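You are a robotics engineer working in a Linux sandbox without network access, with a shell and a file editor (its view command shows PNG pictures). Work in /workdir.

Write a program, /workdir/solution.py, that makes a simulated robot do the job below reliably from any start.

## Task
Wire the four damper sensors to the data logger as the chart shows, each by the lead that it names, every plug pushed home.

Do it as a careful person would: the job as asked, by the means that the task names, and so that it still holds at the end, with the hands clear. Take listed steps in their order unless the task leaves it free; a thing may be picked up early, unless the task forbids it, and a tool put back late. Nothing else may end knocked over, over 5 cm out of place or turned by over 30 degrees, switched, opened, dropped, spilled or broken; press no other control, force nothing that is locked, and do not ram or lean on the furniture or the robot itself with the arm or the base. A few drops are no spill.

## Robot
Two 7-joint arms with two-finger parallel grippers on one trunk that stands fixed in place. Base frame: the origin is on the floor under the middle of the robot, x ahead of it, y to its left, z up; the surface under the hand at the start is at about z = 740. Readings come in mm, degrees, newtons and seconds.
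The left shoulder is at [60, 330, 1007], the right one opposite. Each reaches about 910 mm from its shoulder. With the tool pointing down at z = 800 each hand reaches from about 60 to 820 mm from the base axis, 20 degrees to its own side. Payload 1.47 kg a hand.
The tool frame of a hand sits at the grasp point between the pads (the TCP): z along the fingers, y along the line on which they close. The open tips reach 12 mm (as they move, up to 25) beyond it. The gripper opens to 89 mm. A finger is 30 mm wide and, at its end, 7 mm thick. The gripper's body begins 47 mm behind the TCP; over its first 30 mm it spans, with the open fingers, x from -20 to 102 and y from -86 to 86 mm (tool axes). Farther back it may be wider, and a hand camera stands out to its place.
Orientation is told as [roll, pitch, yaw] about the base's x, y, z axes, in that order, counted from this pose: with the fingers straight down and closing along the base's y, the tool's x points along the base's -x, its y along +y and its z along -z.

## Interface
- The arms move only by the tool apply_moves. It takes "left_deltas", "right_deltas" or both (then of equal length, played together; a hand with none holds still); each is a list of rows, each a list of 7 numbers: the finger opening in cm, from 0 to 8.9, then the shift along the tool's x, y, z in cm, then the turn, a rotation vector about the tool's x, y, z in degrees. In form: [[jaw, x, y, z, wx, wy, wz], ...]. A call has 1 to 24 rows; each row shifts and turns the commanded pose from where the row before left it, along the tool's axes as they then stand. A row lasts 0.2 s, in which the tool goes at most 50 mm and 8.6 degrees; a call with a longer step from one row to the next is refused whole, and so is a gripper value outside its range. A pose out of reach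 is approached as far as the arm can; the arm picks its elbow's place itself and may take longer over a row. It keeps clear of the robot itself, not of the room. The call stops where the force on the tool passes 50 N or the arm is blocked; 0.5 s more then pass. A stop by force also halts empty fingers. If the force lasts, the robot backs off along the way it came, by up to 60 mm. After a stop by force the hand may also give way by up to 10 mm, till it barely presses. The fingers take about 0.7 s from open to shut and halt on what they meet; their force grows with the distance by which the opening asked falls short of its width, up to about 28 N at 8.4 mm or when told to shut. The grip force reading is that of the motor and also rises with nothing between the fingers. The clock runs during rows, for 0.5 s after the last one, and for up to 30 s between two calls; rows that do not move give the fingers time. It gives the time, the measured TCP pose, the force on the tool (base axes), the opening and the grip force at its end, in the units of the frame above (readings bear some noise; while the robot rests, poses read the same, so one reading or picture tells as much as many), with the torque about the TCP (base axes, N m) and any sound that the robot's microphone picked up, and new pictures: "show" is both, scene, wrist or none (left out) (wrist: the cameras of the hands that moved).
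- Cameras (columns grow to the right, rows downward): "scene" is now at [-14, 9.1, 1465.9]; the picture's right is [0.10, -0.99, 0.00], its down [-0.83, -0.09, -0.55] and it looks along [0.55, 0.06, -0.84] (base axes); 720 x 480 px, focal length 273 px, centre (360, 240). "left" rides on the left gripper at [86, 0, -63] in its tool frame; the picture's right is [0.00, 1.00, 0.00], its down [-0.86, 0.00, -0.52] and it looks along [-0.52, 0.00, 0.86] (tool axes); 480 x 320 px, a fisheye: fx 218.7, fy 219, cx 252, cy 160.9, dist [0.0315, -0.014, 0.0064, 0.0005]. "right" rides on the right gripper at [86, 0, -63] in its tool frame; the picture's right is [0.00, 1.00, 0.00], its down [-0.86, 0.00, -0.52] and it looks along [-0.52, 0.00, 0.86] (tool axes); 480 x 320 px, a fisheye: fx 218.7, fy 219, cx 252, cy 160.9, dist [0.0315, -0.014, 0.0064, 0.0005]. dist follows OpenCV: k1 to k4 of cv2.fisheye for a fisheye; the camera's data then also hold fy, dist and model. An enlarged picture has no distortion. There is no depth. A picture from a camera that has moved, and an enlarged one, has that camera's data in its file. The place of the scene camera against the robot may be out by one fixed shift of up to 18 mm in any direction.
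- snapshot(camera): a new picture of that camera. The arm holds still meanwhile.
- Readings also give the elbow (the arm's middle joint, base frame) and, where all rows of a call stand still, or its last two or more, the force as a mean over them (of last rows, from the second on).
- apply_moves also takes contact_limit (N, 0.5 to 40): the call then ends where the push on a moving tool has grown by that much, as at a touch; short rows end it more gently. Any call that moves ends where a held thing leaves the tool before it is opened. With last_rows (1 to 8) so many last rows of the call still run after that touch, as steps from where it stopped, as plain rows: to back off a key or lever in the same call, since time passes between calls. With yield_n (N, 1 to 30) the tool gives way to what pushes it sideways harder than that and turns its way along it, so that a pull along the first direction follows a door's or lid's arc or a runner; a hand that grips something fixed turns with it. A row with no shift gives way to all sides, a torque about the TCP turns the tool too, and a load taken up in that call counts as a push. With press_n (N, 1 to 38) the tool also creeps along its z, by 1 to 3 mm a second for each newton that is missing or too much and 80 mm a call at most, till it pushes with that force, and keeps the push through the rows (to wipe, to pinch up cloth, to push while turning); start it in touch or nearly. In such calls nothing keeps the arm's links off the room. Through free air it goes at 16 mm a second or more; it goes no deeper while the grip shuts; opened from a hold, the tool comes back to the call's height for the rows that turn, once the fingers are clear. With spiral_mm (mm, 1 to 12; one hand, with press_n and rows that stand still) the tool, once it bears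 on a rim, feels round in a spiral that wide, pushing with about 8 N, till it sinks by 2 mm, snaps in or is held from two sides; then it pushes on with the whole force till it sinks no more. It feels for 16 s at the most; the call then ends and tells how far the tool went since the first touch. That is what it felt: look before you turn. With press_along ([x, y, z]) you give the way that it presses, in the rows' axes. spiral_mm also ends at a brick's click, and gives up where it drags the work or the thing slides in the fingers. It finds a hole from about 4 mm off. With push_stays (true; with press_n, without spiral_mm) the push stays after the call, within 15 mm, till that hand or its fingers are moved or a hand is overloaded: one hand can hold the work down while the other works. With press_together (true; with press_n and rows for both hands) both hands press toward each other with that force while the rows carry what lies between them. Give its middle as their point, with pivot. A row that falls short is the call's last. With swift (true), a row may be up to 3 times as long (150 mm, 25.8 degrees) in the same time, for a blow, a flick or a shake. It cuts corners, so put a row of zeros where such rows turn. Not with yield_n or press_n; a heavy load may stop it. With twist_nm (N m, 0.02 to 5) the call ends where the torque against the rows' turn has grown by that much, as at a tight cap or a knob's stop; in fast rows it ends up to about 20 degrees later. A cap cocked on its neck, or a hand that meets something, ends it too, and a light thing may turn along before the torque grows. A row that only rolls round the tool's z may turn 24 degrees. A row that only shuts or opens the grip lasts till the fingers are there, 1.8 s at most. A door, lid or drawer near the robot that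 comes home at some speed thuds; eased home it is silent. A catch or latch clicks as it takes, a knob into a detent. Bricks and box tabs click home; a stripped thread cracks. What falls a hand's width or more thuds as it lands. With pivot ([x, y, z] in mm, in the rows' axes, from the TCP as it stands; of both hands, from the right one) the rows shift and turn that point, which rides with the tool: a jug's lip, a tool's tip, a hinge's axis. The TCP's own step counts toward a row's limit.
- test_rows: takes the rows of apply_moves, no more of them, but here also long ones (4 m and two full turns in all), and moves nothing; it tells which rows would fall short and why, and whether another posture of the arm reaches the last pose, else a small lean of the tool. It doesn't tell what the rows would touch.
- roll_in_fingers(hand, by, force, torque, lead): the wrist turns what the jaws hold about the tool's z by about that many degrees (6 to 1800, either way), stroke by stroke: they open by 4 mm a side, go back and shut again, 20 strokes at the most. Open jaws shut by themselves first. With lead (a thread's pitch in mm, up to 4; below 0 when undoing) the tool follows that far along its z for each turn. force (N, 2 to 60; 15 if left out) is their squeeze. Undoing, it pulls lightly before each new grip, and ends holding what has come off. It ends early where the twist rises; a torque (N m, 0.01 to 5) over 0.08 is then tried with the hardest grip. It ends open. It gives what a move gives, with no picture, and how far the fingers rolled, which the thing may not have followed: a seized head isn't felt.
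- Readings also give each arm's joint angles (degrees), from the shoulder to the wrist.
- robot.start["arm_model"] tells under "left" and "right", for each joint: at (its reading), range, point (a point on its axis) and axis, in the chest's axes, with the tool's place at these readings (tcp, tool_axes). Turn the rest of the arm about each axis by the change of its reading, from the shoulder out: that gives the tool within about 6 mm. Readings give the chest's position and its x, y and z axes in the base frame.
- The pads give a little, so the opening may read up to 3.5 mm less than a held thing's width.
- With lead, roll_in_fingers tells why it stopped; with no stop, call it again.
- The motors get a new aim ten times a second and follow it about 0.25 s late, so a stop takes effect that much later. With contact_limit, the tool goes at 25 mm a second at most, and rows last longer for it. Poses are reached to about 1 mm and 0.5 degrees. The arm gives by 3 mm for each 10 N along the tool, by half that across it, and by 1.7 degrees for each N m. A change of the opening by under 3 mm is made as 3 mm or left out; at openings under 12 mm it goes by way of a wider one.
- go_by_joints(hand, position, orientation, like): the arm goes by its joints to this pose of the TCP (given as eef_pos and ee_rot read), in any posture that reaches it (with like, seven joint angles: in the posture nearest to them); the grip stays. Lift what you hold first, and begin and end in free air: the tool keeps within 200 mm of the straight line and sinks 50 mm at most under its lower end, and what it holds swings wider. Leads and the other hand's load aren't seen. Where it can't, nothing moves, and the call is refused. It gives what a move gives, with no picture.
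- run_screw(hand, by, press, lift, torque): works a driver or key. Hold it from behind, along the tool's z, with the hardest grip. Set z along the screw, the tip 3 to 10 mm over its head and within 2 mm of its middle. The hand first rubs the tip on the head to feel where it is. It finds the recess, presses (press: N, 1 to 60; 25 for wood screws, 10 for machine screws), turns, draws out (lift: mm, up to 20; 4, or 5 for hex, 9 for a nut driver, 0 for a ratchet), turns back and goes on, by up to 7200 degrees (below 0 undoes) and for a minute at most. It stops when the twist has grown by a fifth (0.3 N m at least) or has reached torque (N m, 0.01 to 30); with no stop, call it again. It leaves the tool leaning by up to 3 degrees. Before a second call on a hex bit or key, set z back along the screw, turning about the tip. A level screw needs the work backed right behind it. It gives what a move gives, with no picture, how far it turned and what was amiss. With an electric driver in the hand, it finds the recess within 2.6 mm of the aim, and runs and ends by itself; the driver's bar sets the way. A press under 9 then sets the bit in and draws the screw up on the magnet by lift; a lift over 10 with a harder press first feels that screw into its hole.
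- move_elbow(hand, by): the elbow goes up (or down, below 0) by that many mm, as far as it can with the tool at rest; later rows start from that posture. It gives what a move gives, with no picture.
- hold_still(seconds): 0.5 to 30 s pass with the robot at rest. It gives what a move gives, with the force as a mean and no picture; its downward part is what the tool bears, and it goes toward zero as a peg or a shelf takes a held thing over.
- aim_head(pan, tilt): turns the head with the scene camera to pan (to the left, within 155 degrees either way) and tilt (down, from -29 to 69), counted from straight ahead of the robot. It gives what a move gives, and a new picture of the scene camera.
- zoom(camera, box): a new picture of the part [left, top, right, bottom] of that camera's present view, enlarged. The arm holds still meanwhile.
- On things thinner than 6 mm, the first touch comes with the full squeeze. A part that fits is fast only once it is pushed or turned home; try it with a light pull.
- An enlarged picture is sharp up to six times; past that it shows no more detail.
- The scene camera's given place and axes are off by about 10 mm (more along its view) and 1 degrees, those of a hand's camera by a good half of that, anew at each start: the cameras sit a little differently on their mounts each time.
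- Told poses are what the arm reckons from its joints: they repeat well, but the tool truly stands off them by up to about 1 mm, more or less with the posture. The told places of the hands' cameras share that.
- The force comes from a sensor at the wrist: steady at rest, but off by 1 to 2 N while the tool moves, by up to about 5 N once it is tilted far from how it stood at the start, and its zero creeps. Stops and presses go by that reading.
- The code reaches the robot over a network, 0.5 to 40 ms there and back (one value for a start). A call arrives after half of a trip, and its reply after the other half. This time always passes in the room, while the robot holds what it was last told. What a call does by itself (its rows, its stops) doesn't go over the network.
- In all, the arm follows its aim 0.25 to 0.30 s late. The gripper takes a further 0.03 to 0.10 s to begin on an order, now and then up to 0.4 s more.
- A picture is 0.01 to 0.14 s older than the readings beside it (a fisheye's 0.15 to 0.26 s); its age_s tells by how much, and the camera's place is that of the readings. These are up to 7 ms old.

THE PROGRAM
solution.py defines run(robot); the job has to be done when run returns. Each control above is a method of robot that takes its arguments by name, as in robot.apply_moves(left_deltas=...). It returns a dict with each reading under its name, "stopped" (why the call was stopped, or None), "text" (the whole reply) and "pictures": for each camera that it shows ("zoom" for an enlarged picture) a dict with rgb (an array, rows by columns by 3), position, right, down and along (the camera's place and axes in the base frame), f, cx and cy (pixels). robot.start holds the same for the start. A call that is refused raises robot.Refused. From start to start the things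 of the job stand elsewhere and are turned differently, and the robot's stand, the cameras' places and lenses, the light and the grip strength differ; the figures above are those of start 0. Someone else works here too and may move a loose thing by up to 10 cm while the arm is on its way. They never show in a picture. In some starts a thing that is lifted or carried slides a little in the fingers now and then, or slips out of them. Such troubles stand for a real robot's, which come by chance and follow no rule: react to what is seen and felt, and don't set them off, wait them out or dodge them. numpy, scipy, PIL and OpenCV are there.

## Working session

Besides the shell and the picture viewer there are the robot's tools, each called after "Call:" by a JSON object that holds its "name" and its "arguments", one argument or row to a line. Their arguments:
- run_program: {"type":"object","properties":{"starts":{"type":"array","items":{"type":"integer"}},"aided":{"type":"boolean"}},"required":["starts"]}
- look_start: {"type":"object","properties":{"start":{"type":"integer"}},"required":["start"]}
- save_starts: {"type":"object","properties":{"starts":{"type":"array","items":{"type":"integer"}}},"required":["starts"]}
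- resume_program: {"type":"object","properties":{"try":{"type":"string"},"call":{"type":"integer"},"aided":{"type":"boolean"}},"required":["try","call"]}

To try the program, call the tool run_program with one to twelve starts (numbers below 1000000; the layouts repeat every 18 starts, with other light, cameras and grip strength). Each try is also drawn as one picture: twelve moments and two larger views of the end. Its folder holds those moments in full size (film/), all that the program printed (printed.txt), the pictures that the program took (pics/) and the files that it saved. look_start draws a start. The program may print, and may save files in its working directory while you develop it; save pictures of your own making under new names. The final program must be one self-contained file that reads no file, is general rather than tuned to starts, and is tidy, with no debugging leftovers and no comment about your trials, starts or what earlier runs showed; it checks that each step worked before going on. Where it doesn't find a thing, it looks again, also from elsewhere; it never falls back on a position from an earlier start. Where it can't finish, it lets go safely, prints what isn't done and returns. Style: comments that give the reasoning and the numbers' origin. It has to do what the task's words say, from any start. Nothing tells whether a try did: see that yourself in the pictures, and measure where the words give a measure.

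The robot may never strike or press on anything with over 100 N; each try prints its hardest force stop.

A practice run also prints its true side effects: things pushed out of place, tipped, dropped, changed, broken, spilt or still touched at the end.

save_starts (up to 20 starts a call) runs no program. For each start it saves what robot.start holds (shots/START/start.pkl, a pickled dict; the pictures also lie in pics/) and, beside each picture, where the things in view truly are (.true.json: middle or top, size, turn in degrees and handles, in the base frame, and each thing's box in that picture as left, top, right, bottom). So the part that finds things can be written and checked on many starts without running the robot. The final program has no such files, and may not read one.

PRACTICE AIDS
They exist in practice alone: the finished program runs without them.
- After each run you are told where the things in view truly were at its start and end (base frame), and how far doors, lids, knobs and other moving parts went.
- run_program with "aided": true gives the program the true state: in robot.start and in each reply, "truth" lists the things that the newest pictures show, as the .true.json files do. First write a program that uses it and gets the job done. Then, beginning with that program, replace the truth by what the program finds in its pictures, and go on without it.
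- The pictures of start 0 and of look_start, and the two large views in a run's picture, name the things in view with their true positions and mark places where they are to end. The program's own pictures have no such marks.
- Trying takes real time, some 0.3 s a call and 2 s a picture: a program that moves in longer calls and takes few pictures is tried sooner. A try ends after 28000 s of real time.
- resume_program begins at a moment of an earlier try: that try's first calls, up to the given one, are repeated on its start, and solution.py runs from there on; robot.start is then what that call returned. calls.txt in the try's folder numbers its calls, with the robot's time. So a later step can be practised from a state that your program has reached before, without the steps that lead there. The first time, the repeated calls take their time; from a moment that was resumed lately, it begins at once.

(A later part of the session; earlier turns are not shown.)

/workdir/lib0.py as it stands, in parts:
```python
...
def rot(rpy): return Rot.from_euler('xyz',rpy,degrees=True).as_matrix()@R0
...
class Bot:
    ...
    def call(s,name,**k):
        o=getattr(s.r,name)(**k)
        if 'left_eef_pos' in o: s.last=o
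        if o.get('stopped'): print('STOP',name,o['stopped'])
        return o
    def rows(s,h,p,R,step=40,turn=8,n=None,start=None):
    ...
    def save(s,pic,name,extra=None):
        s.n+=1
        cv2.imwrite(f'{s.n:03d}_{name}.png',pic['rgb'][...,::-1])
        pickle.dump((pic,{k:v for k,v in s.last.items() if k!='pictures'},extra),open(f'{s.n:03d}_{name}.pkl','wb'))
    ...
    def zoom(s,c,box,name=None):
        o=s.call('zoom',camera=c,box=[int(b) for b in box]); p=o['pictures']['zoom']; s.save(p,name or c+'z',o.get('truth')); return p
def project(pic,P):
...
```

View /workdir/v/a.png

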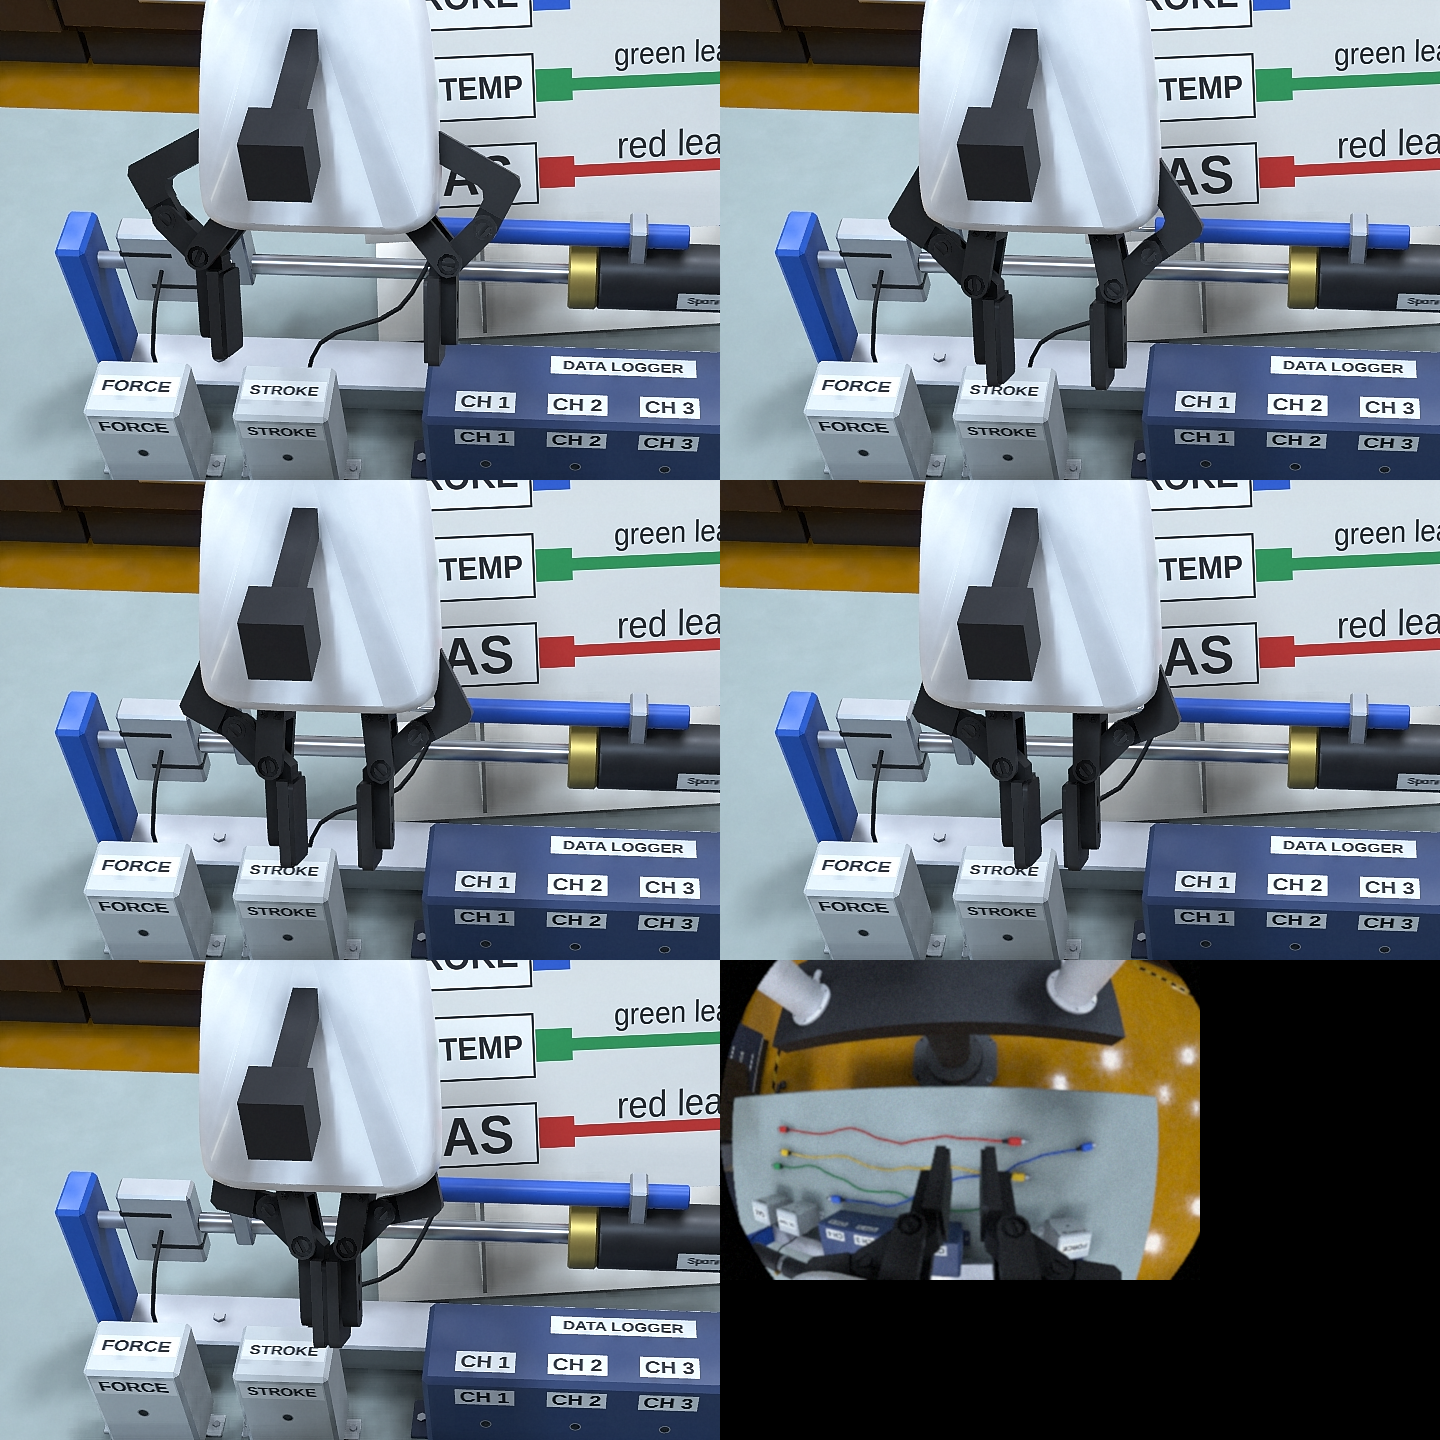

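View /workdir/v/b.png

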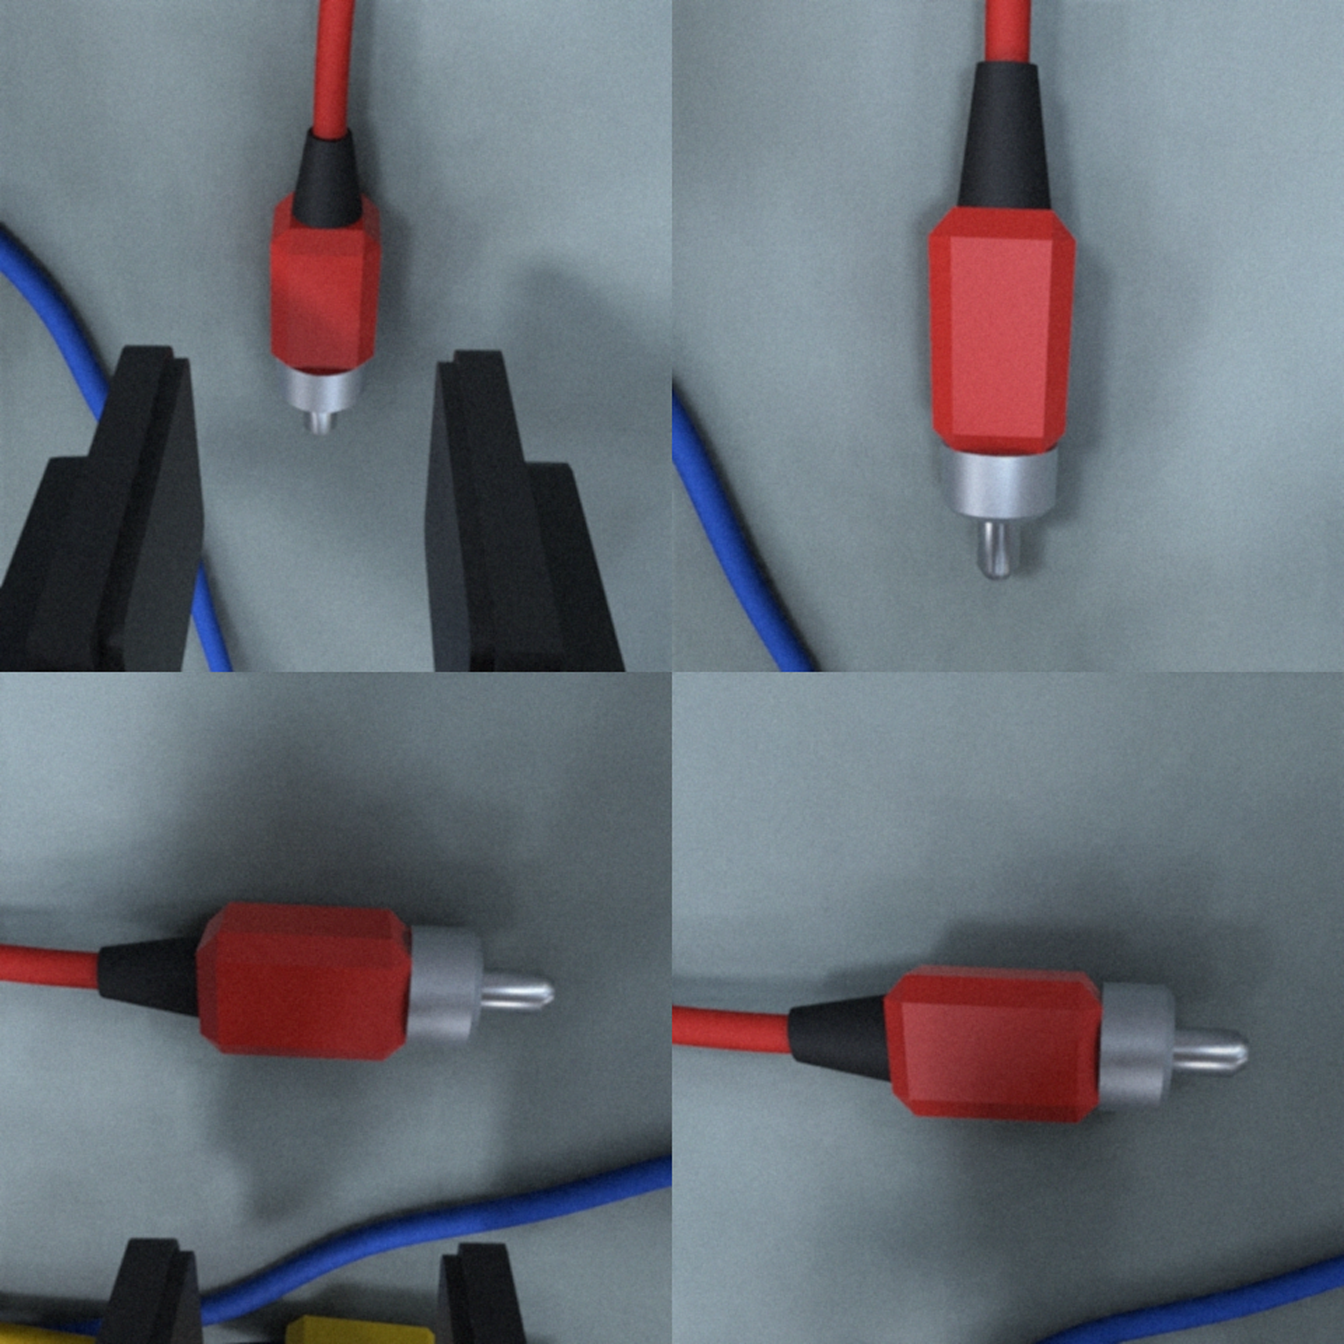

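```bash
cd /workdir; cat lib0.py > solution.py; cat >> solution.py <<'EOF'
def zoom_mm(b,c,pic,P,half,name=None):
    u,v=project(pic,P)[0]
    d=(np.array(P)-pic['position'])@pic['along']
    hw=half*pic['f']/d
    hh=hw if c!='scene' else hw*2/3
    return b.zoom(c,[u-hw,v-hh,u+hw,v+hh],name)
def run(robot):
    b=Bot(robot)
    l=b.rows('left',np.array([250,420,1050]),rot([0,0,45]),n=12)
    r=b.rows('right',np.array([250,-420,1050]),rot([0,0,-45]),n=12)
    b.call('apply_moves',left_deltas=l,right_deltas=r)
    o=b.call('aim_head',pan=0,tilt=50)
    p=o['pictures']['scene']; b.save(p,'base',o.get('truth'))
    print(p['f'],p['position'])
    zoom_mm(b,'scene',p,[520,0,780],520,'over')
    for y in (330,0,-330):
        zoom_mm(b,'scene',p,[580,y,780],210,'rig')
    zoom_mm(b,'scene',p,[780,0,950],380,'chart')
EOF
```

```text
(no output)
```

Call:
{"name": "run_program", "arguments": {
  "starts": [0,1,2,3,4,5,6,7,8,9,10,11],
  "aided": true
}}

```text
start 0: the program ran to its end; ended at 5 s after 7 calls; force stops 0; side effects: none; picture: runs/005_start0/film.png
truly, at the start (base frame, mm): yellow lead middle [405.0, 35.0, 744.0]; yellow plug middle [399.0, 301.0, 747.0], turned -97.0 degrees; yellow plug middle [417.0, -233.0, 747.0], turned -73.0 degrees; blue lead middle [406.0, -58.0, 761.0]; blue plug middle [531.0, 151.0, 839.0], turned 43.0 degrees; blue plug middle [356.0, -314.0, 747.0], turned -118.0 degrees; green lead middle [443.0, 131.0, 744.0]; green plug middle [403.0, 398.0, 747.0], turned -95.0 degrees; green plug middle [482.0, -135.0, 747.0], turned -66.0 degrees; red lead middle [387.0, 104.0, 743.0]; red plug middle [443.0, 366.0, 747.0], turned -97.0 degrees; red plug middle [336.0, -158.0, 747.0], turned -100.0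 degrees; wiring chart middle [783.0, -9.0, 923.0], turned -84.0 degrees
truly, at the end (base frame, mm): yellow lead middle [405.0, 35.0, 744.0]; yellow plug middle [399.0, 301.0, 747.0], turned -97.0 degrees; yellow plug middle [417.0, -233.0, 747.0], turned -73.0 degrees; blue lead middle [406.0, -58.0, 761.0]; blue plug middle [531.0, 151.0, 839.0], turned 43.0 degrees; blue plug middle [356.0, -314.0, 747.0], turned -118.0 degrees; green lead middle [443.0, 131.0, 744.0]; green plug middle [403.0, 398.0, 747.0], turned -95.0 degrees; green plug middle [482.0, -135.0, 747.0], turned -66.0 degrees; red lead middle [387.0, 104.0, 743.0]; red plug middle [443.0, 366.0, 747.0], turned -97.0 degrees; red plug middle [336.0, -158.0, 747.0], turned -100.0 degrees
272.9 [-3.8000e+00  1.0000e-01  1.4767e+03]

start 1: the program ran to its end; ended at 4 s after 7 calls; force stops 0; side effects: none; picture: runs/005_start1/film.png
truly, at the start (base frame, mm): yellow lead middle [454.0, -79.0, 743.0]; yellow plug middle [469.0, 190.0, 748.0], turned -96.0 degrees; yellow plug middle [446.0, -350.0, 747.0], turned -21.0 degrees; blue lead middle [483.0, 70.0, 744.0]; blue plug middle [415.0, 331.0, 747.0], turned -50.0 degrees; blue plug middle [537.0, -191.0, 747.0], turned -98.0 degrees; green lead middle [503.0, -117.0, 743.0]; green plug middle [527.0, 149.0, 747.0], turned -97.0 degrees; green plug middle [483.0, -384.0, 747.0], turned -87.0 degrees; red lead middle [397.0, -87.0, 743.0]; red plug middle [403.0, 182.0, 747.0], turned -87.0 degrees; red plug middle [391.0, -357.0, 747.0], turned -92.0 degrees
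truly, at the end (base frame, mm): yellow lead middle [454.0, -79.0, 743.0]; yellow plug middle [469.0, 190.0, 748.0], turned -96.0 degrees; yellow plug middle [446.0, -350.0, 747.0], turned -21.0 degrees; blue lead middle [483.0, 70.0, 744.0]; blue plug middle [415.0, 331.0, 747.0], turned -50.0 degrees; blue plug middle [537.0, -191.0, 747.0], turned -98.0 degrees; green lead middle [503.0, -117.0, 743.0]; green plug middle [527.0, 149.0, 747.0], turned -97.0 degrees; green plug middle [483.0, -384.0, 747.0], turned -87.0 degrees; red lead middle [397.0, -87.0, 743.0]; red plug middle [403.0, 182.0, 747.0], turned -87.0 degrees; red plug middle [391.0, -357.0, 747.0], turned -92.0 degrees
304.7 [-3.8000e+00 -1.0000e-01  1.4767e+03]

start 2: the program ran to its end; ended at 4 s after 7 calls; force stops 0; side effects: none; picture: runs/005_start2/film.png
truly, at the start (base frame, mm): yellow lead middle [436.0, 12.0, 744.0]; yellow plug middle [397.0, 272.0, 747.0], turned -55.0 degrees; yellow plug middle [491.0, -250.0, 747.0], turned -132.0 degrees; blue lead middle [359.0, 94.0, 743.0]; blue plug middle [341.0, 363.0, 747.0], turned -81.0 degrees; blue plug middle [378.0, -175.0, 747.0], turned -94.0 degrees; green lead middle [427.0, -49.0, 745.0]; green plug middle [458.0, 217.0, 747.0], turned 119.0 degrees; green plug middle [396.0, -314.0, 747.0], turned -73.0 degrees; red lead middle [439.0, 109.0, 746.0]; red plug middle [399.0, 373.0, 747.0], turned -56.0 degrees; red plug middle [427.0, -159.0, 750.0], turned -21.0 degrees
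truly, at the end (base frame, mm): yellow lead middle [436.0, 12.0, 744.0]; yellow plug middle [397.0, 272.0, 747.0], turned -55.0 degrees; yellow plug middle [491.0, -250.0, 747.0], turned -132.0 degrees; blue lead middle [359.0, 94.0, 743.0]; blue plug middle [341.0, 363.0, 747.0], turned -81.0 degrees; blue plug middle [378.0, -175.0, 747.0], turned -94.0 degrees; green lead middle [427.0, -49.0, 745.0]; green plug middle [458.0, 217.0, 747.0], turned 119.0 degrees; green plug middle [396.0, -314.0, 747.0], turned -73.0 degrees; red lead middle [439.0, 109.0, 746.0]; red plug middle [399.0, 373.0, 747.0], turned -56.0 degrees; red plug middle [427.0, -159.0, 750.0], turned -21.0 degrees
368.1 [-3.7000e+00  2.0000e-01  1.4768e+03]

start 3: the program ran to its end; ended at 4 s after 7 calls; force stops 0; side effects: none; picture: runs/005_start3/film.png
truly, at the start (base frame, mm): yellow lead middle [394.0, -145.0, 743.0]; yellow plug middle [398.0, 125.0, 747.0], turned -100.0 degrees; yellow plug middle [390.0, -415.0, 747.0], turned -84.0 degrees; blue lead middle [293.0, -96.0, 743.0]; blue plug middle [286.0, 174.0, 747.0], turned -85.0 degrees; blue plug middle [298.0, -365.0, 747.0], turned -95.0 degrees; green lead middle [471.0, 66.0, 743.0]; green plug middle [479.0, 336.0, 747.0], turned -101.0 degrees; green plug middle [465.0, -204.0, 747.0], turned -80.0 degrees; red lead middle [365.0, 57.0, 743.0]; red plug middle [375.0, 326.0, 747.0], turned -88.0 degrees; red plug middle [356.0, -213.0, 747.0], turned -93.0 degrees; wiring chart middle [770.0, 36.0, 923.0], turned -84.0 degrees
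truly, at the end (base frame, mm): yellow lead middle [394.0, -145.0, 743.0]; yellow plug middle [398.0, 125.0, 747.0], turned -100.0 degrees; yellow plug middle [390.0, -415.0, 747.0], turned -84.0 degrees; blue lead middle [293.0, -96.0, 743.0]; blue plug middle [286.0, 174.0, 747.0], turned -85.0 degrees; blue plug middle [298.0, -365.0, 747.0], turned -95.0 degrees; green lead middle [471.0, 66.0, 743.0]; green plug middle [479.0, 336.0, 747.0], turned -101.0 degrees; green plug middle [465.0, -204.0, 747.0], turned -80.0 degrees; red lead middle [365.0, 57.0, 743.0]; red plug middle [375.0, 326.0, 747.0], turned -88.0 degrees; red plug middle [356.0, -213.0, 747.0], turned -93.0 degrees
290.9 [-3.7000e+00 -1.0000e-01  1.4767e+03]

start 4: the program ran to its end; ended at 4 s after 7 calls; force stops 0; side effects: none; picture: runs/005_start4/film.png
truly, at the start (base frame, mm): yellow lead middle [533.0, -78.0, 744.0]; yellow plug middle [488.0, 186.0, 747.0], turned -54.0 degrees; yellow plug middle [583.0, -341.0, 747.0], turned -81.0 degrees; blue lead middle [543.0, -83.0, 743.0]; blue plug middle [582.0, 182.0, 748.0], turned -98.0 degrees; blue plug middle [527.0, -350.0, 747.0], turned -93.0 degrees; green lead middle [575.0, 94.0, 743.0]; green plug middle [583.0, 362.0, 747.0], turned -100.0 degrees; green plug middle [560.0, -174.0, 747.0], turned -103.0 degrees; red lead middle [525.0, 13.0, 743.0]; red plug middle [520.0, 277.0, 747.0], turned -80.0 degrees; red plug middle [511.0, -252.0, 747.0], turned -96.0 degrees
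truly, at the end (base frame, mm): yellow lead middle [533.0, -78.0, 744.0]; yellow plug middle [488.0, 186.0, 747.0], turned -54.0 degrees; yellow plug middle [583.0, -341.0, 747.0], turned -81.0 degrees; blue lead middle [543.0, -83.0, 743.0]; blue plug middle [582.0, 182.0, 748.0], turned -98.0 degrees; blue plug middle [527.0, -350.0, 747.0], turned -93.0 degrees; green lead middle [575.0, 94.0, 743.0]; green plug middle [583.0, 362.0, 747.0], turned -100.0 degrees; green plug middle [560.0, -174.0, 747.0], turned -103.0 degrees; red lead middle [525.0, 13.0, 743.0]; red plug middle [520.0, 277.0, 747.0], turned -80.0 degrees; red plug middle [511.0, -252.0, 747.0], turned -96.0 degrees
341.8 [-3.9000e+00  2.0000e-01  1.4767e+03]

start 5: the program ran to its end; ended at 4 s after 7 calls; force stops 0; side effects: none; picture: runs/005_start5/film.png
truly, at the start (base frame, mm): yellow lead middle [447.0, 25.0, 743.0]; yellow plug middle [460.0, 294.0, 747.0], turned -99.0 degrees; yellow plug middle [400.0, -239.0, 747.0], turned -97.0 degrees; blue lead middle [333.0, -25.0, 743.0]; blue plug middle [329.0, 245.0, 747.0], turned -86.0 degrees; blue plug middle [336.0, -295.0, 747.0], turned -96.0 degrees; green lead middle [489.0, -63.0, 744.0]; green plug middle [476.0, 206.0, 747.0], turned -99.0 degrees; green plug middle [497.0, -332.0, 747.0], turned -145.0 degrees; red lead middle [506.0, -124.0, 743.0]; red plug middle [533.0, 133.0, 747.0], turned -88.0 degrees; red plug middle [442.0, -379.0, 747.0], turned -95.0 degrees
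truly, at the end (base frame, mm): yellow lead middle [447.0, 25.0, 743.0]; yellow plug middle [460.0, 294.0, 747.0], turned -99.0 degrees; yellow plug middle [400.0, -239.0, 747.0], turned -97.0 degrees; blue lead middle [333.0, -25.0, 743.0]; blue plug middle [329.0, 245.0, 747.0], turned -86.0 degrees; blue plug middle [336.0, -295.0, 747.0], turned -96.0 degrees; green lead middle [489.0, -63.0, 744.0]; green plug middle [476.0, 206.0, 747.0], turned -99.0 degrees; green plug middle [497.0, -332.0, 747.0], turned -145.0 degrees; red lead middle [506.0, -124.0, 743.0]; red plug middle [533.0, 133.0, 747.0], turned -88.0 degrees; red plug middle [442.0, -379.0, 747.0], turned -95.0 degrees
326.3 [-3.7000e+00  2.0000e-01  1.4768e+03]

start 6: the program ran to its end; ended at 4 s after 7 calls; force stops 0; side effects: none; picture: runs/005_start6/film.png
truly, at the start (base frame, mm): yellow lead middle [496.0, 78.0, 744.0]; yellow plug middle [498.0, 346.0, 747.0], turned -119.0 degrees; yellow plug middle [500.0, -190.0, 747.0], turned -32.0 degrees; blue lead middle [339.0, -57.0, 743.0]; blue plug middle [369.0, 211.0, 747.0], turned -93.0 degrees; blue plug middle [307.0, -325.0, 747.0], turned -104.0 degrees; green lead middle [474.0, 5.0, 743.0]; green plug middle [485.0, 273.0, 747.0], turned -98.0 degrees; green plug middle [470.0, -262.0, 747.0], turned -79.0 degrees; red lead middle [384.0, 60.0, 743.0]; red plug middle [383.0, 330.0, 747.0], turned -89.0 degrees; red plug middle [382.0, -210.0, 747.0], turned -90.0 degrees; wiring chart middle [799.0, 59.0, 923.0], turned -83.0 degrees
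truly, at the end (base frame, mm): yellow lead middle [496.0, 78.0, 744.0]; yellow plug middle [498.0, 346.0, 747.0], turned -119.0 degrees; yellow plug middle [500.0, -190.0, 747.0], turned -32.0 degrees; blue lead middle [339.0, -57.0, 743.0]; blue plug middle [369.0, 211.0, 747.0], turned -93.0 degrees; blue plug middle [307.0, -325.0, 747.0], turned -104.0 degrees; green lead middle [474.0, 5.0, 743.0]; green plug middle [485.0, 273.0, 747.0], turned -98.0 degrees; green plug middle [470.0, -262.0, 747.0], turned -79.0 degrees; red lead middle [384.0, 60.0, 743.0]; red plug middle [383.0, 330.0, 747.0], turned -89.0 degrees; red plug middle [382.0, -210.0, 747.0], turned -90.0 degrees
284.9 [-3.9000e+00 -2.0000e-01  1.4766e+03]

start 7: the program ran to its end; ended at 4 s after 7 calls; force stops 0; side effects: none; picture: runs/005_start7/film.png
truly, at the start (base frame, mm): yellow lead middle [456.0, 120.0, 743.0]; yellow plug middle [430.0, 389.0, 747.0], turned -112.0 degrees; yellow plug middle [478.0, -148.0, 747.0], turned -81.0 degrees; blue lead middle [292.0, -59.0, 743.0]; blue plug middle [286.0, 211.0, 747.0], turned -85.0 degrees; blue plug middle [298.0, -328.0, 747.0], turned -95.0 degrees; green lead middle [414.0, -45.0, 743.0]; green plug middle [415.0, 225.0, 747.0], turned -102.0 degrees; green plug middle [399.0, -314.0, 747.0], turned -81.0 degrees; red lead middle [344.0, 63.0, 743.0]; red plug middle [315.0, 332.0, 747.0], turned -79.0 degrees; red plug middle [373.0, -205.0, 747.0], turned -85.0 degrees
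truly, at the end (base frame, mm): yellow lead middle [456.0, 120.0, 743.0]; yellow plug middle [430.0, 389.0, 747.0], turned -112.0 degrees; yellow plug middle [478.0, -148.0, 747.0], turned -81.0 degrees; blue lead middle [292.0, -59.0, 743.0]; blue plug middle [286.0, 211.0, 747.0], turned -85.0 degrees; blue plug middle [298.0, -328.0, 747.0], turned -95.0 degrees; green lead middle [414.0, -45.0, 743.0]; green plug middle [415.0, 225.0, 747.0], turned -102.0 degrees; green plug middle [399.0, -314.0, 747.0], turned -81.0 degrees; red lead middle [344.0, 63.0, 743.0]; red plug middle [315.0, 332.0, 747.0], turned -79.0 degrees; red plug middle [373.0, -205.0, 747.0], turned -85.0 degrees
307.5 [-3.7000e+00  1.0000e-01  1.4768e+03]

start 8: the program ran to its end; ended at 5 s after 7 calls; force stops 0; side effects: none; picture: runs/005_start8/film.png
truly, at the start (base frame, mm): yellow lead middle [411.0, 92.0, 743.0]; yellow plug middle [426.0, 358.0, 747.0], turned -99.0 degrees; yellow plug middle [393.0, -175.0, 747.0], turned -91.0 degrees; blue lead middle [312.0, 95.0, 743.0]; blue plug middle [286.0, 364.0, 747.0], turned -81.0 degrees; blue plug middle [338.0, -173.0, 747.0], turned -91.0 degrees; green lead middle [476.0, -103.0, 743.0]; green plug middle [474.0, 167.0, 747.0], turned -99.0 degrees; green plug middle [479.0, -372.0, 747.0], turned -78.0 degrees; red lead middle [419.0, -78.0, 744.0]; red plug middle [364.0, 184.0, 747.0], turned -84.0 degrees; red plug middle [434.0, -344.0, 747.0], turned -81.0 degrees; wiring chart middle [764.0, -36.0, 923.0], turned -93.0 degrees
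truly, at the end (base frame, mm): yellow lead middle [411.0, 92.0, 743.0]; yellow plug middle [426.0, 358.0, 747.0], turned -99.0 degrees; yellow plug middle [393.0, -175.0, 747.0], turned -91.0 degrees; blue lead middle [312.0, 95.0, 743.0]; blue plug middle [286.0, 364.0, 747.0], turned -81.0 degrees; blue plug middle [338.0, -173.0, 747.0], turned -91.0 degrees; green lead middle [476.0, -103.0, 743.0]; green plug middle [474.0, 167.0, 747.0], turned -99.0 degrees; green plug middle [479.0, -372.0, 747.0], turned -78.0 degrees; red lead middle [419.0, -78.0, 744.0]; red plug middle [364.0, 184.0, 747.0], turned -84.0 degrees; red plug middle [434.0, -344.0, 747.0], turned -81.0 degrees
359.2 [  -3.9   -0.  1476.6]

start 9: the program ran to its end; ended at 5 s after 7 calls; force stops 0; side effects: none; picture: runs/005_start9/film.png
truly, at the start (base frame, mm): yellow lead middle [522.0, 6.0, 744.0]; yellow plug middle [511.0, 273.0, 747.0], turned -116.0 degrees; yellow plug middle [541.0, -259.0, 748.0], turned -79.0 degrees; blue lead middle [328.0, -119.0, 743.0]; blue plug middle [325.0, 151.0, 747.0], turned -86.0 degrees; blue plug middle [329.0, -388.0, 747.0], turned -96.0 degrees; green lead middle [519.0, -111.0, 743.0]; green plug middle [483.0, 153.0, 747.0], turned -94.0 degrees; green plug middle [545.0, -375.0, 747.0], turned -76.0 degrees; red lead middle [469.0, -198.0, 743.0]; red plug middle [417.0, 67.0, 747.0], turned -75.0 degrees; red plug middle [521.0, -462.0, 747.0], turned -80.0 degrees
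truly, at the end (base frame, mm): yellow lead middle [522.0, 6.0, 744.0]; yellow plug middle [511.0, 273.0, 747.0], turned -116.0 degrees; yellow plug middle [541.0, -259.0, 748.0], turned -79.0 degrees; blue lead middle [328.0, -119.0, 743.0]; blue plug middle [325.0, 151.0, 747.0], turned -86.0 degrees; blue plug middle [329.0, -388.0, 747.0], turned -96.0 degrees; green lead middle [519.0, -111.0, 743.0]; green plug middle [483.0, 153.0, 747.0], turned -94.0 degrees; green plug middle [545.0, -375.0, 747.0], turned -76.0 degrees; red lead middle [469.0, -198.0, 743.0]; red plug middle [417.0, 67.0, 747.0], turned -75.0 degrees; red plug middle [521.0, -462.0, 747.0], turned -80.0 degrees
330.9 [-3.8000e+00  1.0000e-01  1.4767e+03]

start 10: the program ran to its end; ended at 5 s after 7 calls; force stops 0; side effects: none; picture: runs/005_start10/film.png
truly, at the start (base frame, mm): yellow lead middle [350.0, 98.0, 743.0]; yellow plug middle [360.0, 368.0, 747.0], turned -135.0 degrees; yellow plug middle [347.0, -172.0, 748.0], turned -85.0 degrees; blue lead middle [369.0, 14.0, 743.0]; blue plug middle [422.0, 278.0, 747.0], turned -90.0 degrees; blue plug middle [317.0, -250.0, 747.0], turned -91.0 degrees; green lead middle [417.0, 205.0, 743.0]; green plug middle [402.0, 475.0, 747.0], turned -97.0 degrees; green plug middle [433.0, -64.0, 747.0], turned -75.0 degrees; red lead middle [271.0, 40.0, 743.0]; red plug middle [283.0, 309.0, 747.0], turned -88.0 degrees; red plug middle [260.0, -230.0, 747.0], turned -93.0 degrees; wiring chart middle [701.0, -20.0, 923.0], turned -91.0 degrees
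truly, at the end (base frame, mm): yellow lead middle [350.0, 98.0, 743.0]; yellow plug middle [360.0, 368.0, 747.0], turned -135.0 degrees; yellow plug middle [347.0, -172.0, 748.0], turned -85.0 degrees; blue lead middle [369.0, 14.0, 743.0]; blue plug middle [422.0, 278.0, 747.0], turned -90.0 degrees; blue plug middle [317.0, -250.0, 747.0], turned -91.0 degrees; green lead middle [417.0, 205.0, 743.0]; green plug middle [402.0, 475.0, 747.0], turned -97.0 degrees; green plug middle [433.0, -64.0, 747.0], turned -75.0 degrees; red lead middle [271.0, 40.0, 743.0]; red plug middle [283.0, 309.0, 747.0], turned -88.0 degrees; red plug middle [260.0, -230.0, 747.0], turned -93.0 degrees
348.2 [-3.8000e+00  1.0000e-01  1.4768e+03]

start 11: the program ran to its end; ended at 5 s after 7 calls; force stops 0; side effects: none; picture: runs/005_start11/film.png
truly, at the start (base frame, mm): yellow lead middle [335.0, -38.0, 743.0]; yellow plug middle [326.0, 231.0, 747.0], turned -100.0 degrees; yellow plug middle [345.0, -308.0, 747.0], turned -77.0 degrees; blue lead middle [252.0, 70.0, 743.0]; blue plug middle [230.0, 339.0, 747.0], turned -82.0 degrees; blue plug middle [273.0, -199.0, 747.0], turned -92.0 degrees; green lead middle [424.0, 3.0, 743.0]; green plug middle [423.0, 266.0, 747.0], turned -89.0 degrees; green plug middle [386.0, -257.0, 747.0], turned -90.0 degrees; red lead middle [379.0, 113.0, 744.0]; red plug middle [325.0, 376.0, 747.0], turned -71.0 degrees; red plug middle [436.0, -147.0, 748.0], turned -85.0 degrees; wiring chart middle [734.0, 1.0, 923.0], turned -82.0 degrees
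truly, at the end (base frame, mm): yellow lead middle [335.0, -38.0, 743.0]; yellow plug middle [326.0, 231.0, 747.0], turned -100.0 degrees; yellow plug middle [345.0, -308.0, 747.0], turned -77.0 degrees; blue lead middle [252.0, 70.0, 743.0]; blue plug middle [230.0, 339.0, 747.0], turned -82.0 degrees; blue plug middle [273.0, -199.0, 747.0], turned -92.0 degrees; green lead middle [424.0, 3.0, 743.0]; green plug middle [423.0, 266.0, 747.0], turned -89.0 degrees; green plug middle [386.0, -257.0, 747.0], turned -90.0 degrees; red lead middle [379.0, 113.0, 744.0]; red plug middle [325.0, 376.0, 747.0], turned -71.0 degrees; red plug middle [436.0, -147.0, 748.0], turned -85.0 degrees
288.7 [-3.8000e+00 -1.0000e-01  1.4768e+03]
```

Call:
{"name": "run_program", "arguments": {
  "starts": [12,13,14,15,16,17],
  "aided": true
}}

```text
start 12: the program ran to its end; ended at 4 s after 7 calls; force stops 0; side effects: none; picture: runs/006_start12/film.png
truly, at the start (base frame, mm): yellow lead middle [540.0, 91.0, 744.0]; yellow plug middle [531.0, 360.0, 747.0], turned -118.0 degrees; yellow plug middle [546.0, -178.0, 747.0], turned -63.0 degrees; blue lead middle [376.0, 122.0, 744.0]; blue plug middle [394.0, 382.0, 747.0], turned -96.0 degrees; blue plug middle [362.0, -140.0, 747.0], turned -108.0 degrees; green lead middle [516.0, -18.0, 743.0]; green plug middle [465.0, 246.0, 747.0], turned -86.0 degrees; green plug middle [531.0, -287.0, 747.0], turned -75.0 degrees; red lead middle [391.0, 82.0, 743.0]; red plug middle [348.0, 345.0, 747.0], turned -77.0 degrees; red plug middle [429.0, -184.0, 747.0], turned -87.0 degrees; wiring chart middle [811.0, 83.0, 923.0], turned -95.0 degrees
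truly, at the end (base frame, mm): yellow lead middle [540.0, 91.0, 744.0]; yellow plug middle [531.0, 360.0, 747.0], turned -118.0 degrees; yellow plug middle [546.0, -178.0, 747.0], turned -63.0 degrees; blue lead middle [376.0, 122.0, 744.0]; blue plug middle [394.0, 382.0, 747.0], turned -96.0 degrees; blue plug middle [362.0, -140.0, 747.0], turned -108.0 degrees; green lead middle [516.0, -18.0, 743.0]; green plug middle [465.0, 246.0, 747.0], turned -86.0 degrees; green plug middle [531.0, -287.0, 747.0], turned -75.0 degrees; red lead middle [391.0, 82.0, 743.0]; red plug middle [348.0, 345.0, 747.0], turned -77.0 degrees; red plug middle [429.0, -184.0, 747.0], turned -87.0 degrees
316.9 [-3.8000e+00 -1.0000e-01  1.4767e+03]

start 13: the program ran to its end; ended at 4 s after 7 calls; force stops 0; side effects: none; picture: runs/006_start13/film.png
truly, at the start (base frame, mm): yellow lead middle [374.0, -135.0, 743.0]; yellow plug middle [371.0, 135.0, 747.0], turned -99.0 degrees; yellow plug middle [378.0, -404.0, 747.0], turned -82.0 degrees; blue lead middle [296.0, 47.0, 743.0]; blue plug middle [347.0, 312.0, 747.0], turned -97.0 degrees; blue plug middle [245.0, -218.0, 747.0], turned -107.0 degrees; green lead middle [395.0, -54.0, 744.0]; green plug middle [418.0, 213.0, 748.0], turned -102.0 degrees; green plug middle [393.0, -323.0, 747.0], turned -84.0 degrees; red lead middle [402.0, 123.0, 743.0]; red plug middle [380.0, 392.0, 747.0], turned -69.0 degrees; red plug middle [422.0, -146.0, 747.0], turned -84.0 degrees; wiring chart middle [730.0, -88.0, 923.0], turned -81.0 degrees
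truly, at the end (base frame, mm): yellow lead middle [374.0, -135.0, 743.0]; yellow plug middle [371.0, 135.0, 747.0], turned -99.0 degrees; yellow plug middle [378.0, -404.0, 747.0], turned -82.0 degrees; blue lead middle [296.0, 47.0, 743.0]; blue plug middle [347.0, 312.0, 747.0], turned -97.0 degrees; blue plug middle [245.0, -218.0, 747.0], turned -107.0 degrees; green lead middle [395.0, -54.0, 744.0]; green plug middle [418.0, 213.0, 748.0], turned -102.0 degrees; green plug middle [393.0, -323.0, 747.0], turned -84.0 degrees; red lead middle [402.0, 123.0, 743.0]; red plug middle [380.0, 392.0, 747.0], turned -69.0 degrees; red plug middle [422.0, -146.0, 747.0], turned -84.0 degrees
268.9 [  -3.8   -0.  1476.7]

start 14: the program ran to its end; ended at 4 s after 7 calls; force stops 0; side effects: none; picture: runs/006_start14/film.png
truly, at the start (base frame, mm): yellow lead middle [529.0, 90.0, 744.0]; yellow plug middle [523.0, 357.0, 747.0], turned -115.0 degrees; yellow plug middle [532.0, -177.0, 747.0], turned -148.0 degrees; blue lead middle [422.0, 89.0, 743.0]; blue plug middle [465.0, 356.0, 747.0], turned -94.0 degrees; blue plug middle [380.0, -177.0, 747.0], turned -107.0 degrees; green lead middle [518.0, -75.0, 745.0]; green plug middle [545.0, 193.0, 748.0], turned -95.0 degrees; green plug middle [496.0, -343.0, 747.0], turned -45.0 degrees; red lead middle [420.0, -124.0, 743.0]; red plug middle [418.0, 146.0, 748.0], turned -87.0 degrees; red plug middle [420.0, -394.0, 747.0], turned -89.0 degrees
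truly, at the end (base frame, mm): yellow lead middle [529.0, 90.0, 744.0]; yellow plug middle [523.0, 357.0, 747.0], turned -115.0 degrees; yellow plug middle [532.0, -177.0, 747.0], turned -148.0 degrees; blue lead middle [422.0, 89.0, 743.0]; blue plug middle [465.0, 356.0, 747.0], turned -94.0 degrees; blue plug middle [380.0, -177.0, 747.0], turned -107.0 degrees; green lead middle [518.0, -75.0, 745.0]; green plug middle [545.0, 193.0, 748.0], turned -95.0 degrees; green plug middle [496.0, -343.0, 747.0], turned -45.0 degrees; red lead middle [420.0, -124.0, 743.0]; red plug middle [418.0, 146.0, 748.0], turned -87.0 degrees; red plug middle [420.0, -394.0, 747.0], turned -89.0 degrees
313.2 [  -3.6   -0.  1476.9]

start 15: the program ran to its end; ended at 4 s after 7 calls; force stops 0; side effects: none; picture: runs/006_start15/film.png
truly, at the start (base frame, mm): yellow lead middle [376.0, 62.0, 746.0]; yellow plug middle [396.0, 325.0, 747.0], turned -102.0 degrees; yellow plug middle [432.0, -178.0, 748.0], turned -48.0 degrees; blue lead middle [349.0, -148.0, 743.0]; blue plug middle [369.0, 121.0, 747.0], turned 86.0 degrees; blue plug middle [329.0, -417.0, 747.0], turned -91.0 degrees; green lead middle [386.0, -108.0, 745.0]; green plug middle [407.0, 145.0, 748.0], turned -119.0 degrees; green plug middle [438.0, -369.0, 747.0], turned -26.0 degrees; red lead middle [315.0, -60.0, 743.0]; red plug middle [331.0, 209.0, 747.0], turned -89.0 degrees; red plug middle [299.0, -329.0, 747.0], turned -94.0 degrees; wiring chart middle [761.0, 28.0, 923.0], turned -89.0 degrees
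truly, at the end (base frame, mm): yellow lead middle [376.0, 62.0, 746.0]; yellow plug middle [396.0, 325.0, 747.0], turned -102.0 degrees; yellow plug middle [432.0, -178.0, 748.0], turned -48.0 degrees; blue lead middle [349.0, -148.0, 743.0]; blue plug middle [369.0, 121.0, 747.0], turned 86.0 degrees; blue plug middle [329.0, -417.0, 747.0], turned -91.0 degrees; green lead middle [386.0, -108.0, 745.0]; green plug middle [407.0, 145.0, 748.0], turned -119.0 degrees; green plug middle [438.0, -369.0, 747.0], turned -26.0 degrees; red lead middle [315.0, -60.0, 743.0]; red plug middle [331.0, 209.0, 747.0], turned -89.0 degrees; red plug middle [299.0, -329.0, 747.0], turned -94.0 degrees
312.9 [-3.7000e+00 -2.0000e-01  1.4768e+03]

start 16: the program ran to its end; ended at 4 s after 7 calls; force stops 0; side effects: none; picture: runs/006_start16/film.png
truly, at the start (base frame, mm): yellow lead middle [394.0, -223.0, 744.0]; yellow plug middle [334.0, 40.0, 748.0], turned -74.0 degrees; yellow plug middle [435.0, -489.0, 747.0], turned -18.0 degrees; blue lead middle [366.0, -92.0, 743.0]; blue plug middle [358.0, 178.0, 747.0], turned -39.0 degrees; blue plug middle [367.0, -362.0, 747.0], turned -120.0 degrees; green lead middle [394.0, 0.0, 743.0]; green plug middle [359.0, 267.0, 747.0], turned -89.0 degrees; green plug middle [428.0, -267.0, 747.0], turned -72.0 degrees; red lead middle [281.0, -158.0, 743.0]; red plug middle [293.0, 111.0, 747.0], turned -89.0 degrees; red plug middle [269.0, -428.0, 747.0], turned -93.0 degrees; wiring chart middle [750.0, -112.0, 923.0], turned -91.0 degrees
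truly, at the end (base frame, mm): yellow lead middle [394.0, -223.0, 744.0]; yellow plug middle [334.0, 40.0, 748.0], turned -74.0 degrees; yellow plug middle [435.0, -489.0, 747.0], turned -18.0 degrees; blue lead middle [366.0, -92.0, 743.0]; blue plug middle [358.0, 178.0, 747.0], turned -39.0 degrees; blue plug middle [367.0, -362.0, 747.0], turned -120.0 degrees; green lead middle [394.0, 0.0, 743.0]; green plug middle [359.0, 267.0, 747.0], turned -89.0 degrees; green plug middle [428.0, -267.0, 747.0], turned -72.0 degrees; red lead middle [281.0, -158.0, 743.0]; red plug middle [293.0, 111.0, 747.0], turned -89.0 degrees; red plug middle [269.0, -428.0, 747.0], turned -93.0 degrees
286.7 [-3.7000e+00 -1.0000e-01  1.4769e+03]

start 17: the program ran to its end; ended at 4 s after 7 calls; force stops 0; side effects: none; picture: runs/006_start17/film.png
truly, at the start (base frame, mm): yellow lead middle [504.0, -93.0, 743.0]; yellow plug middle [511.0, 177.0, 747.0], turned -101.0 degrees; yellow plug middle [498.0, -362.0, 747.0], turned -85.0 degrees; blue lead middle [401.0, -36.0, 743.0]; blue plug middle [389.0, 234.0, 747.0], turned -84.0 degrees; blue plug middle [412.0, -305.0, 747.0], turned -94.0 degrees; green lead middle [561.0, -41.0, 743.0]; green plug middle [585.0, 228.0, 747.0], turned -105.0 degrees; green plug middle [537.0, -310.0, 747.0], turned -84.0 degrees; red lead middle [461.0, 26.0, 743.0]; red plug middle [459.0, 295.0, 747.0], turned -86.0 degrees; red plug middle [464.0, -244.0, 747.0], turned -90.0 degrees
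truly, at the end (base frame, mm): yellow lead middle [504.0, -93.0, 743.0]; yellow plug middle [511.0, 177.0, 747.0], turned -101.0 degrees; yellow plug middle [498.0, -362.0, 747.0], turned -85.0 degrees; blue lead middle [401.0, -36.0, 743.0]; blue plug middle [389.0, 234.0, 747.0], turned -84.0 degrees; blue plug middle [412.0, -305.0, 747.0], turned -94.0 degrees; green lead middle [561.0, -41.0, 743.0]; green plug middle [585.0, 228.0, 747.0], turned -105.0 degrees; green plug middle [537.0, -310.0, 747.0], turned -84.0 degrees; red lead middle [461.0, 26.0, 743.0]; red plug middle [459.0, 295.0, 747.0], turned -86.0 degrees; red plug middle [464.0, -244.0, 747.0], turned -90.0 degrees
332.2 [-3.7000e+00 -1.0000e-01  1.4767e+03]
```

```bash
cd /workdir; ls runs; for d in runs/0*; do cat $d/printed.txt 2>/dev/null | head -1 | cut -c1-80; done
```

```text
002_start1
003_start1
004_start1
005_start0
005_start1
005_start10
005_start11
005_start2
005_start3
005_start4
005_start5
005_start6
005_start7
005_start8
005_start9
006_start12
006_start13
006_start14
006_start15
006_start16
006_start17
[{'name': 'yellow lead', 'centre': [454.0, -79.0, 743.0], 'corners': [[447.0, -3
right want [ 250 -420 1050] [  0.   0. -45.] got [ 248.8 -420.6 1049.5] [0.1, -0
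272.9 [-3.8000e+00  1.0000e-01  1.4767e+03]
304.7 [-3.8000e+00 -1.0000e-01  1.4767e+03]
348.2 [-3.8000e+00  1.0000e-01  1.4768e+03]
288.7 [-3.8000e+00 -1.0000e-01  1.4768e+03]
368.1 [-3.7000e+00  2.0000e-01  1.4768e+03]
290.9 [-3.7000e+00 -1.0000e-01  1.4767e+03]
341.8 [-3.9000e+00  2.0000e-01  1.4767e+03]
326.3 [-3.7000e+00  2.0000e-01  1.4768e+03]
284.9 [-3.9000e+00 -2.0000e-01  1.4766e+03]
307.5 [-3.7000e+00  1.0000e-01  1.4768e+03]
359.2 [  -3.9   -0.  1476.6]
330.9 [-3.8000e+00  1.0000e-01  1.4767e+03]
316.9 [-3.8000e+00 -1.0000e-01  1.4767e+03]
268.9 [  -3.8   -0.  1476.7]
313.2 [  -3.6   -0.  1476.9]
312.9 [-3.7000e+00 -2.0000e-01  1.4768e+03]
286.7 [-3.7000e+00 -1.0000e-01  1.4769e+03]
332.2 [-3.7000e+00 -1.0000e-01  1.4767e+03]
```

```bash
cd /workdir; mkdir -p sv; for s in $(seq 0 17); do ln -sfn $(ls -d $PWD/runs/00[56]_start$s) sv/$s; done; ls sv/0/; python3 -c "
import cv2,numpy as np,glob
I=lambda n:cv2.imread(n)
rows=[]
for s in (0,6,9,14):
    rows.append(np.hstack([I(f'sv/{s}/00{i}_rig.png')[40:440] for i in (3,4,5)]))
cv2.imwrite('v/a.png',cv2.resize(np.vstack(rows),None,fx=.8,fy=.8,interpolation=cv2.INTER_AREA))
"
```

```text
001_base.pkl
001_base.png
002_over.pkl
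002_over.png
003_rig.pkl
003_rig.png
004_rig.pkl
004_rig.png
005_rig.pkl
005_rig.png
006_chart.pkl
006_chart.png
calls.txt
film
film.png
pics
printed.txt
solution.py
```

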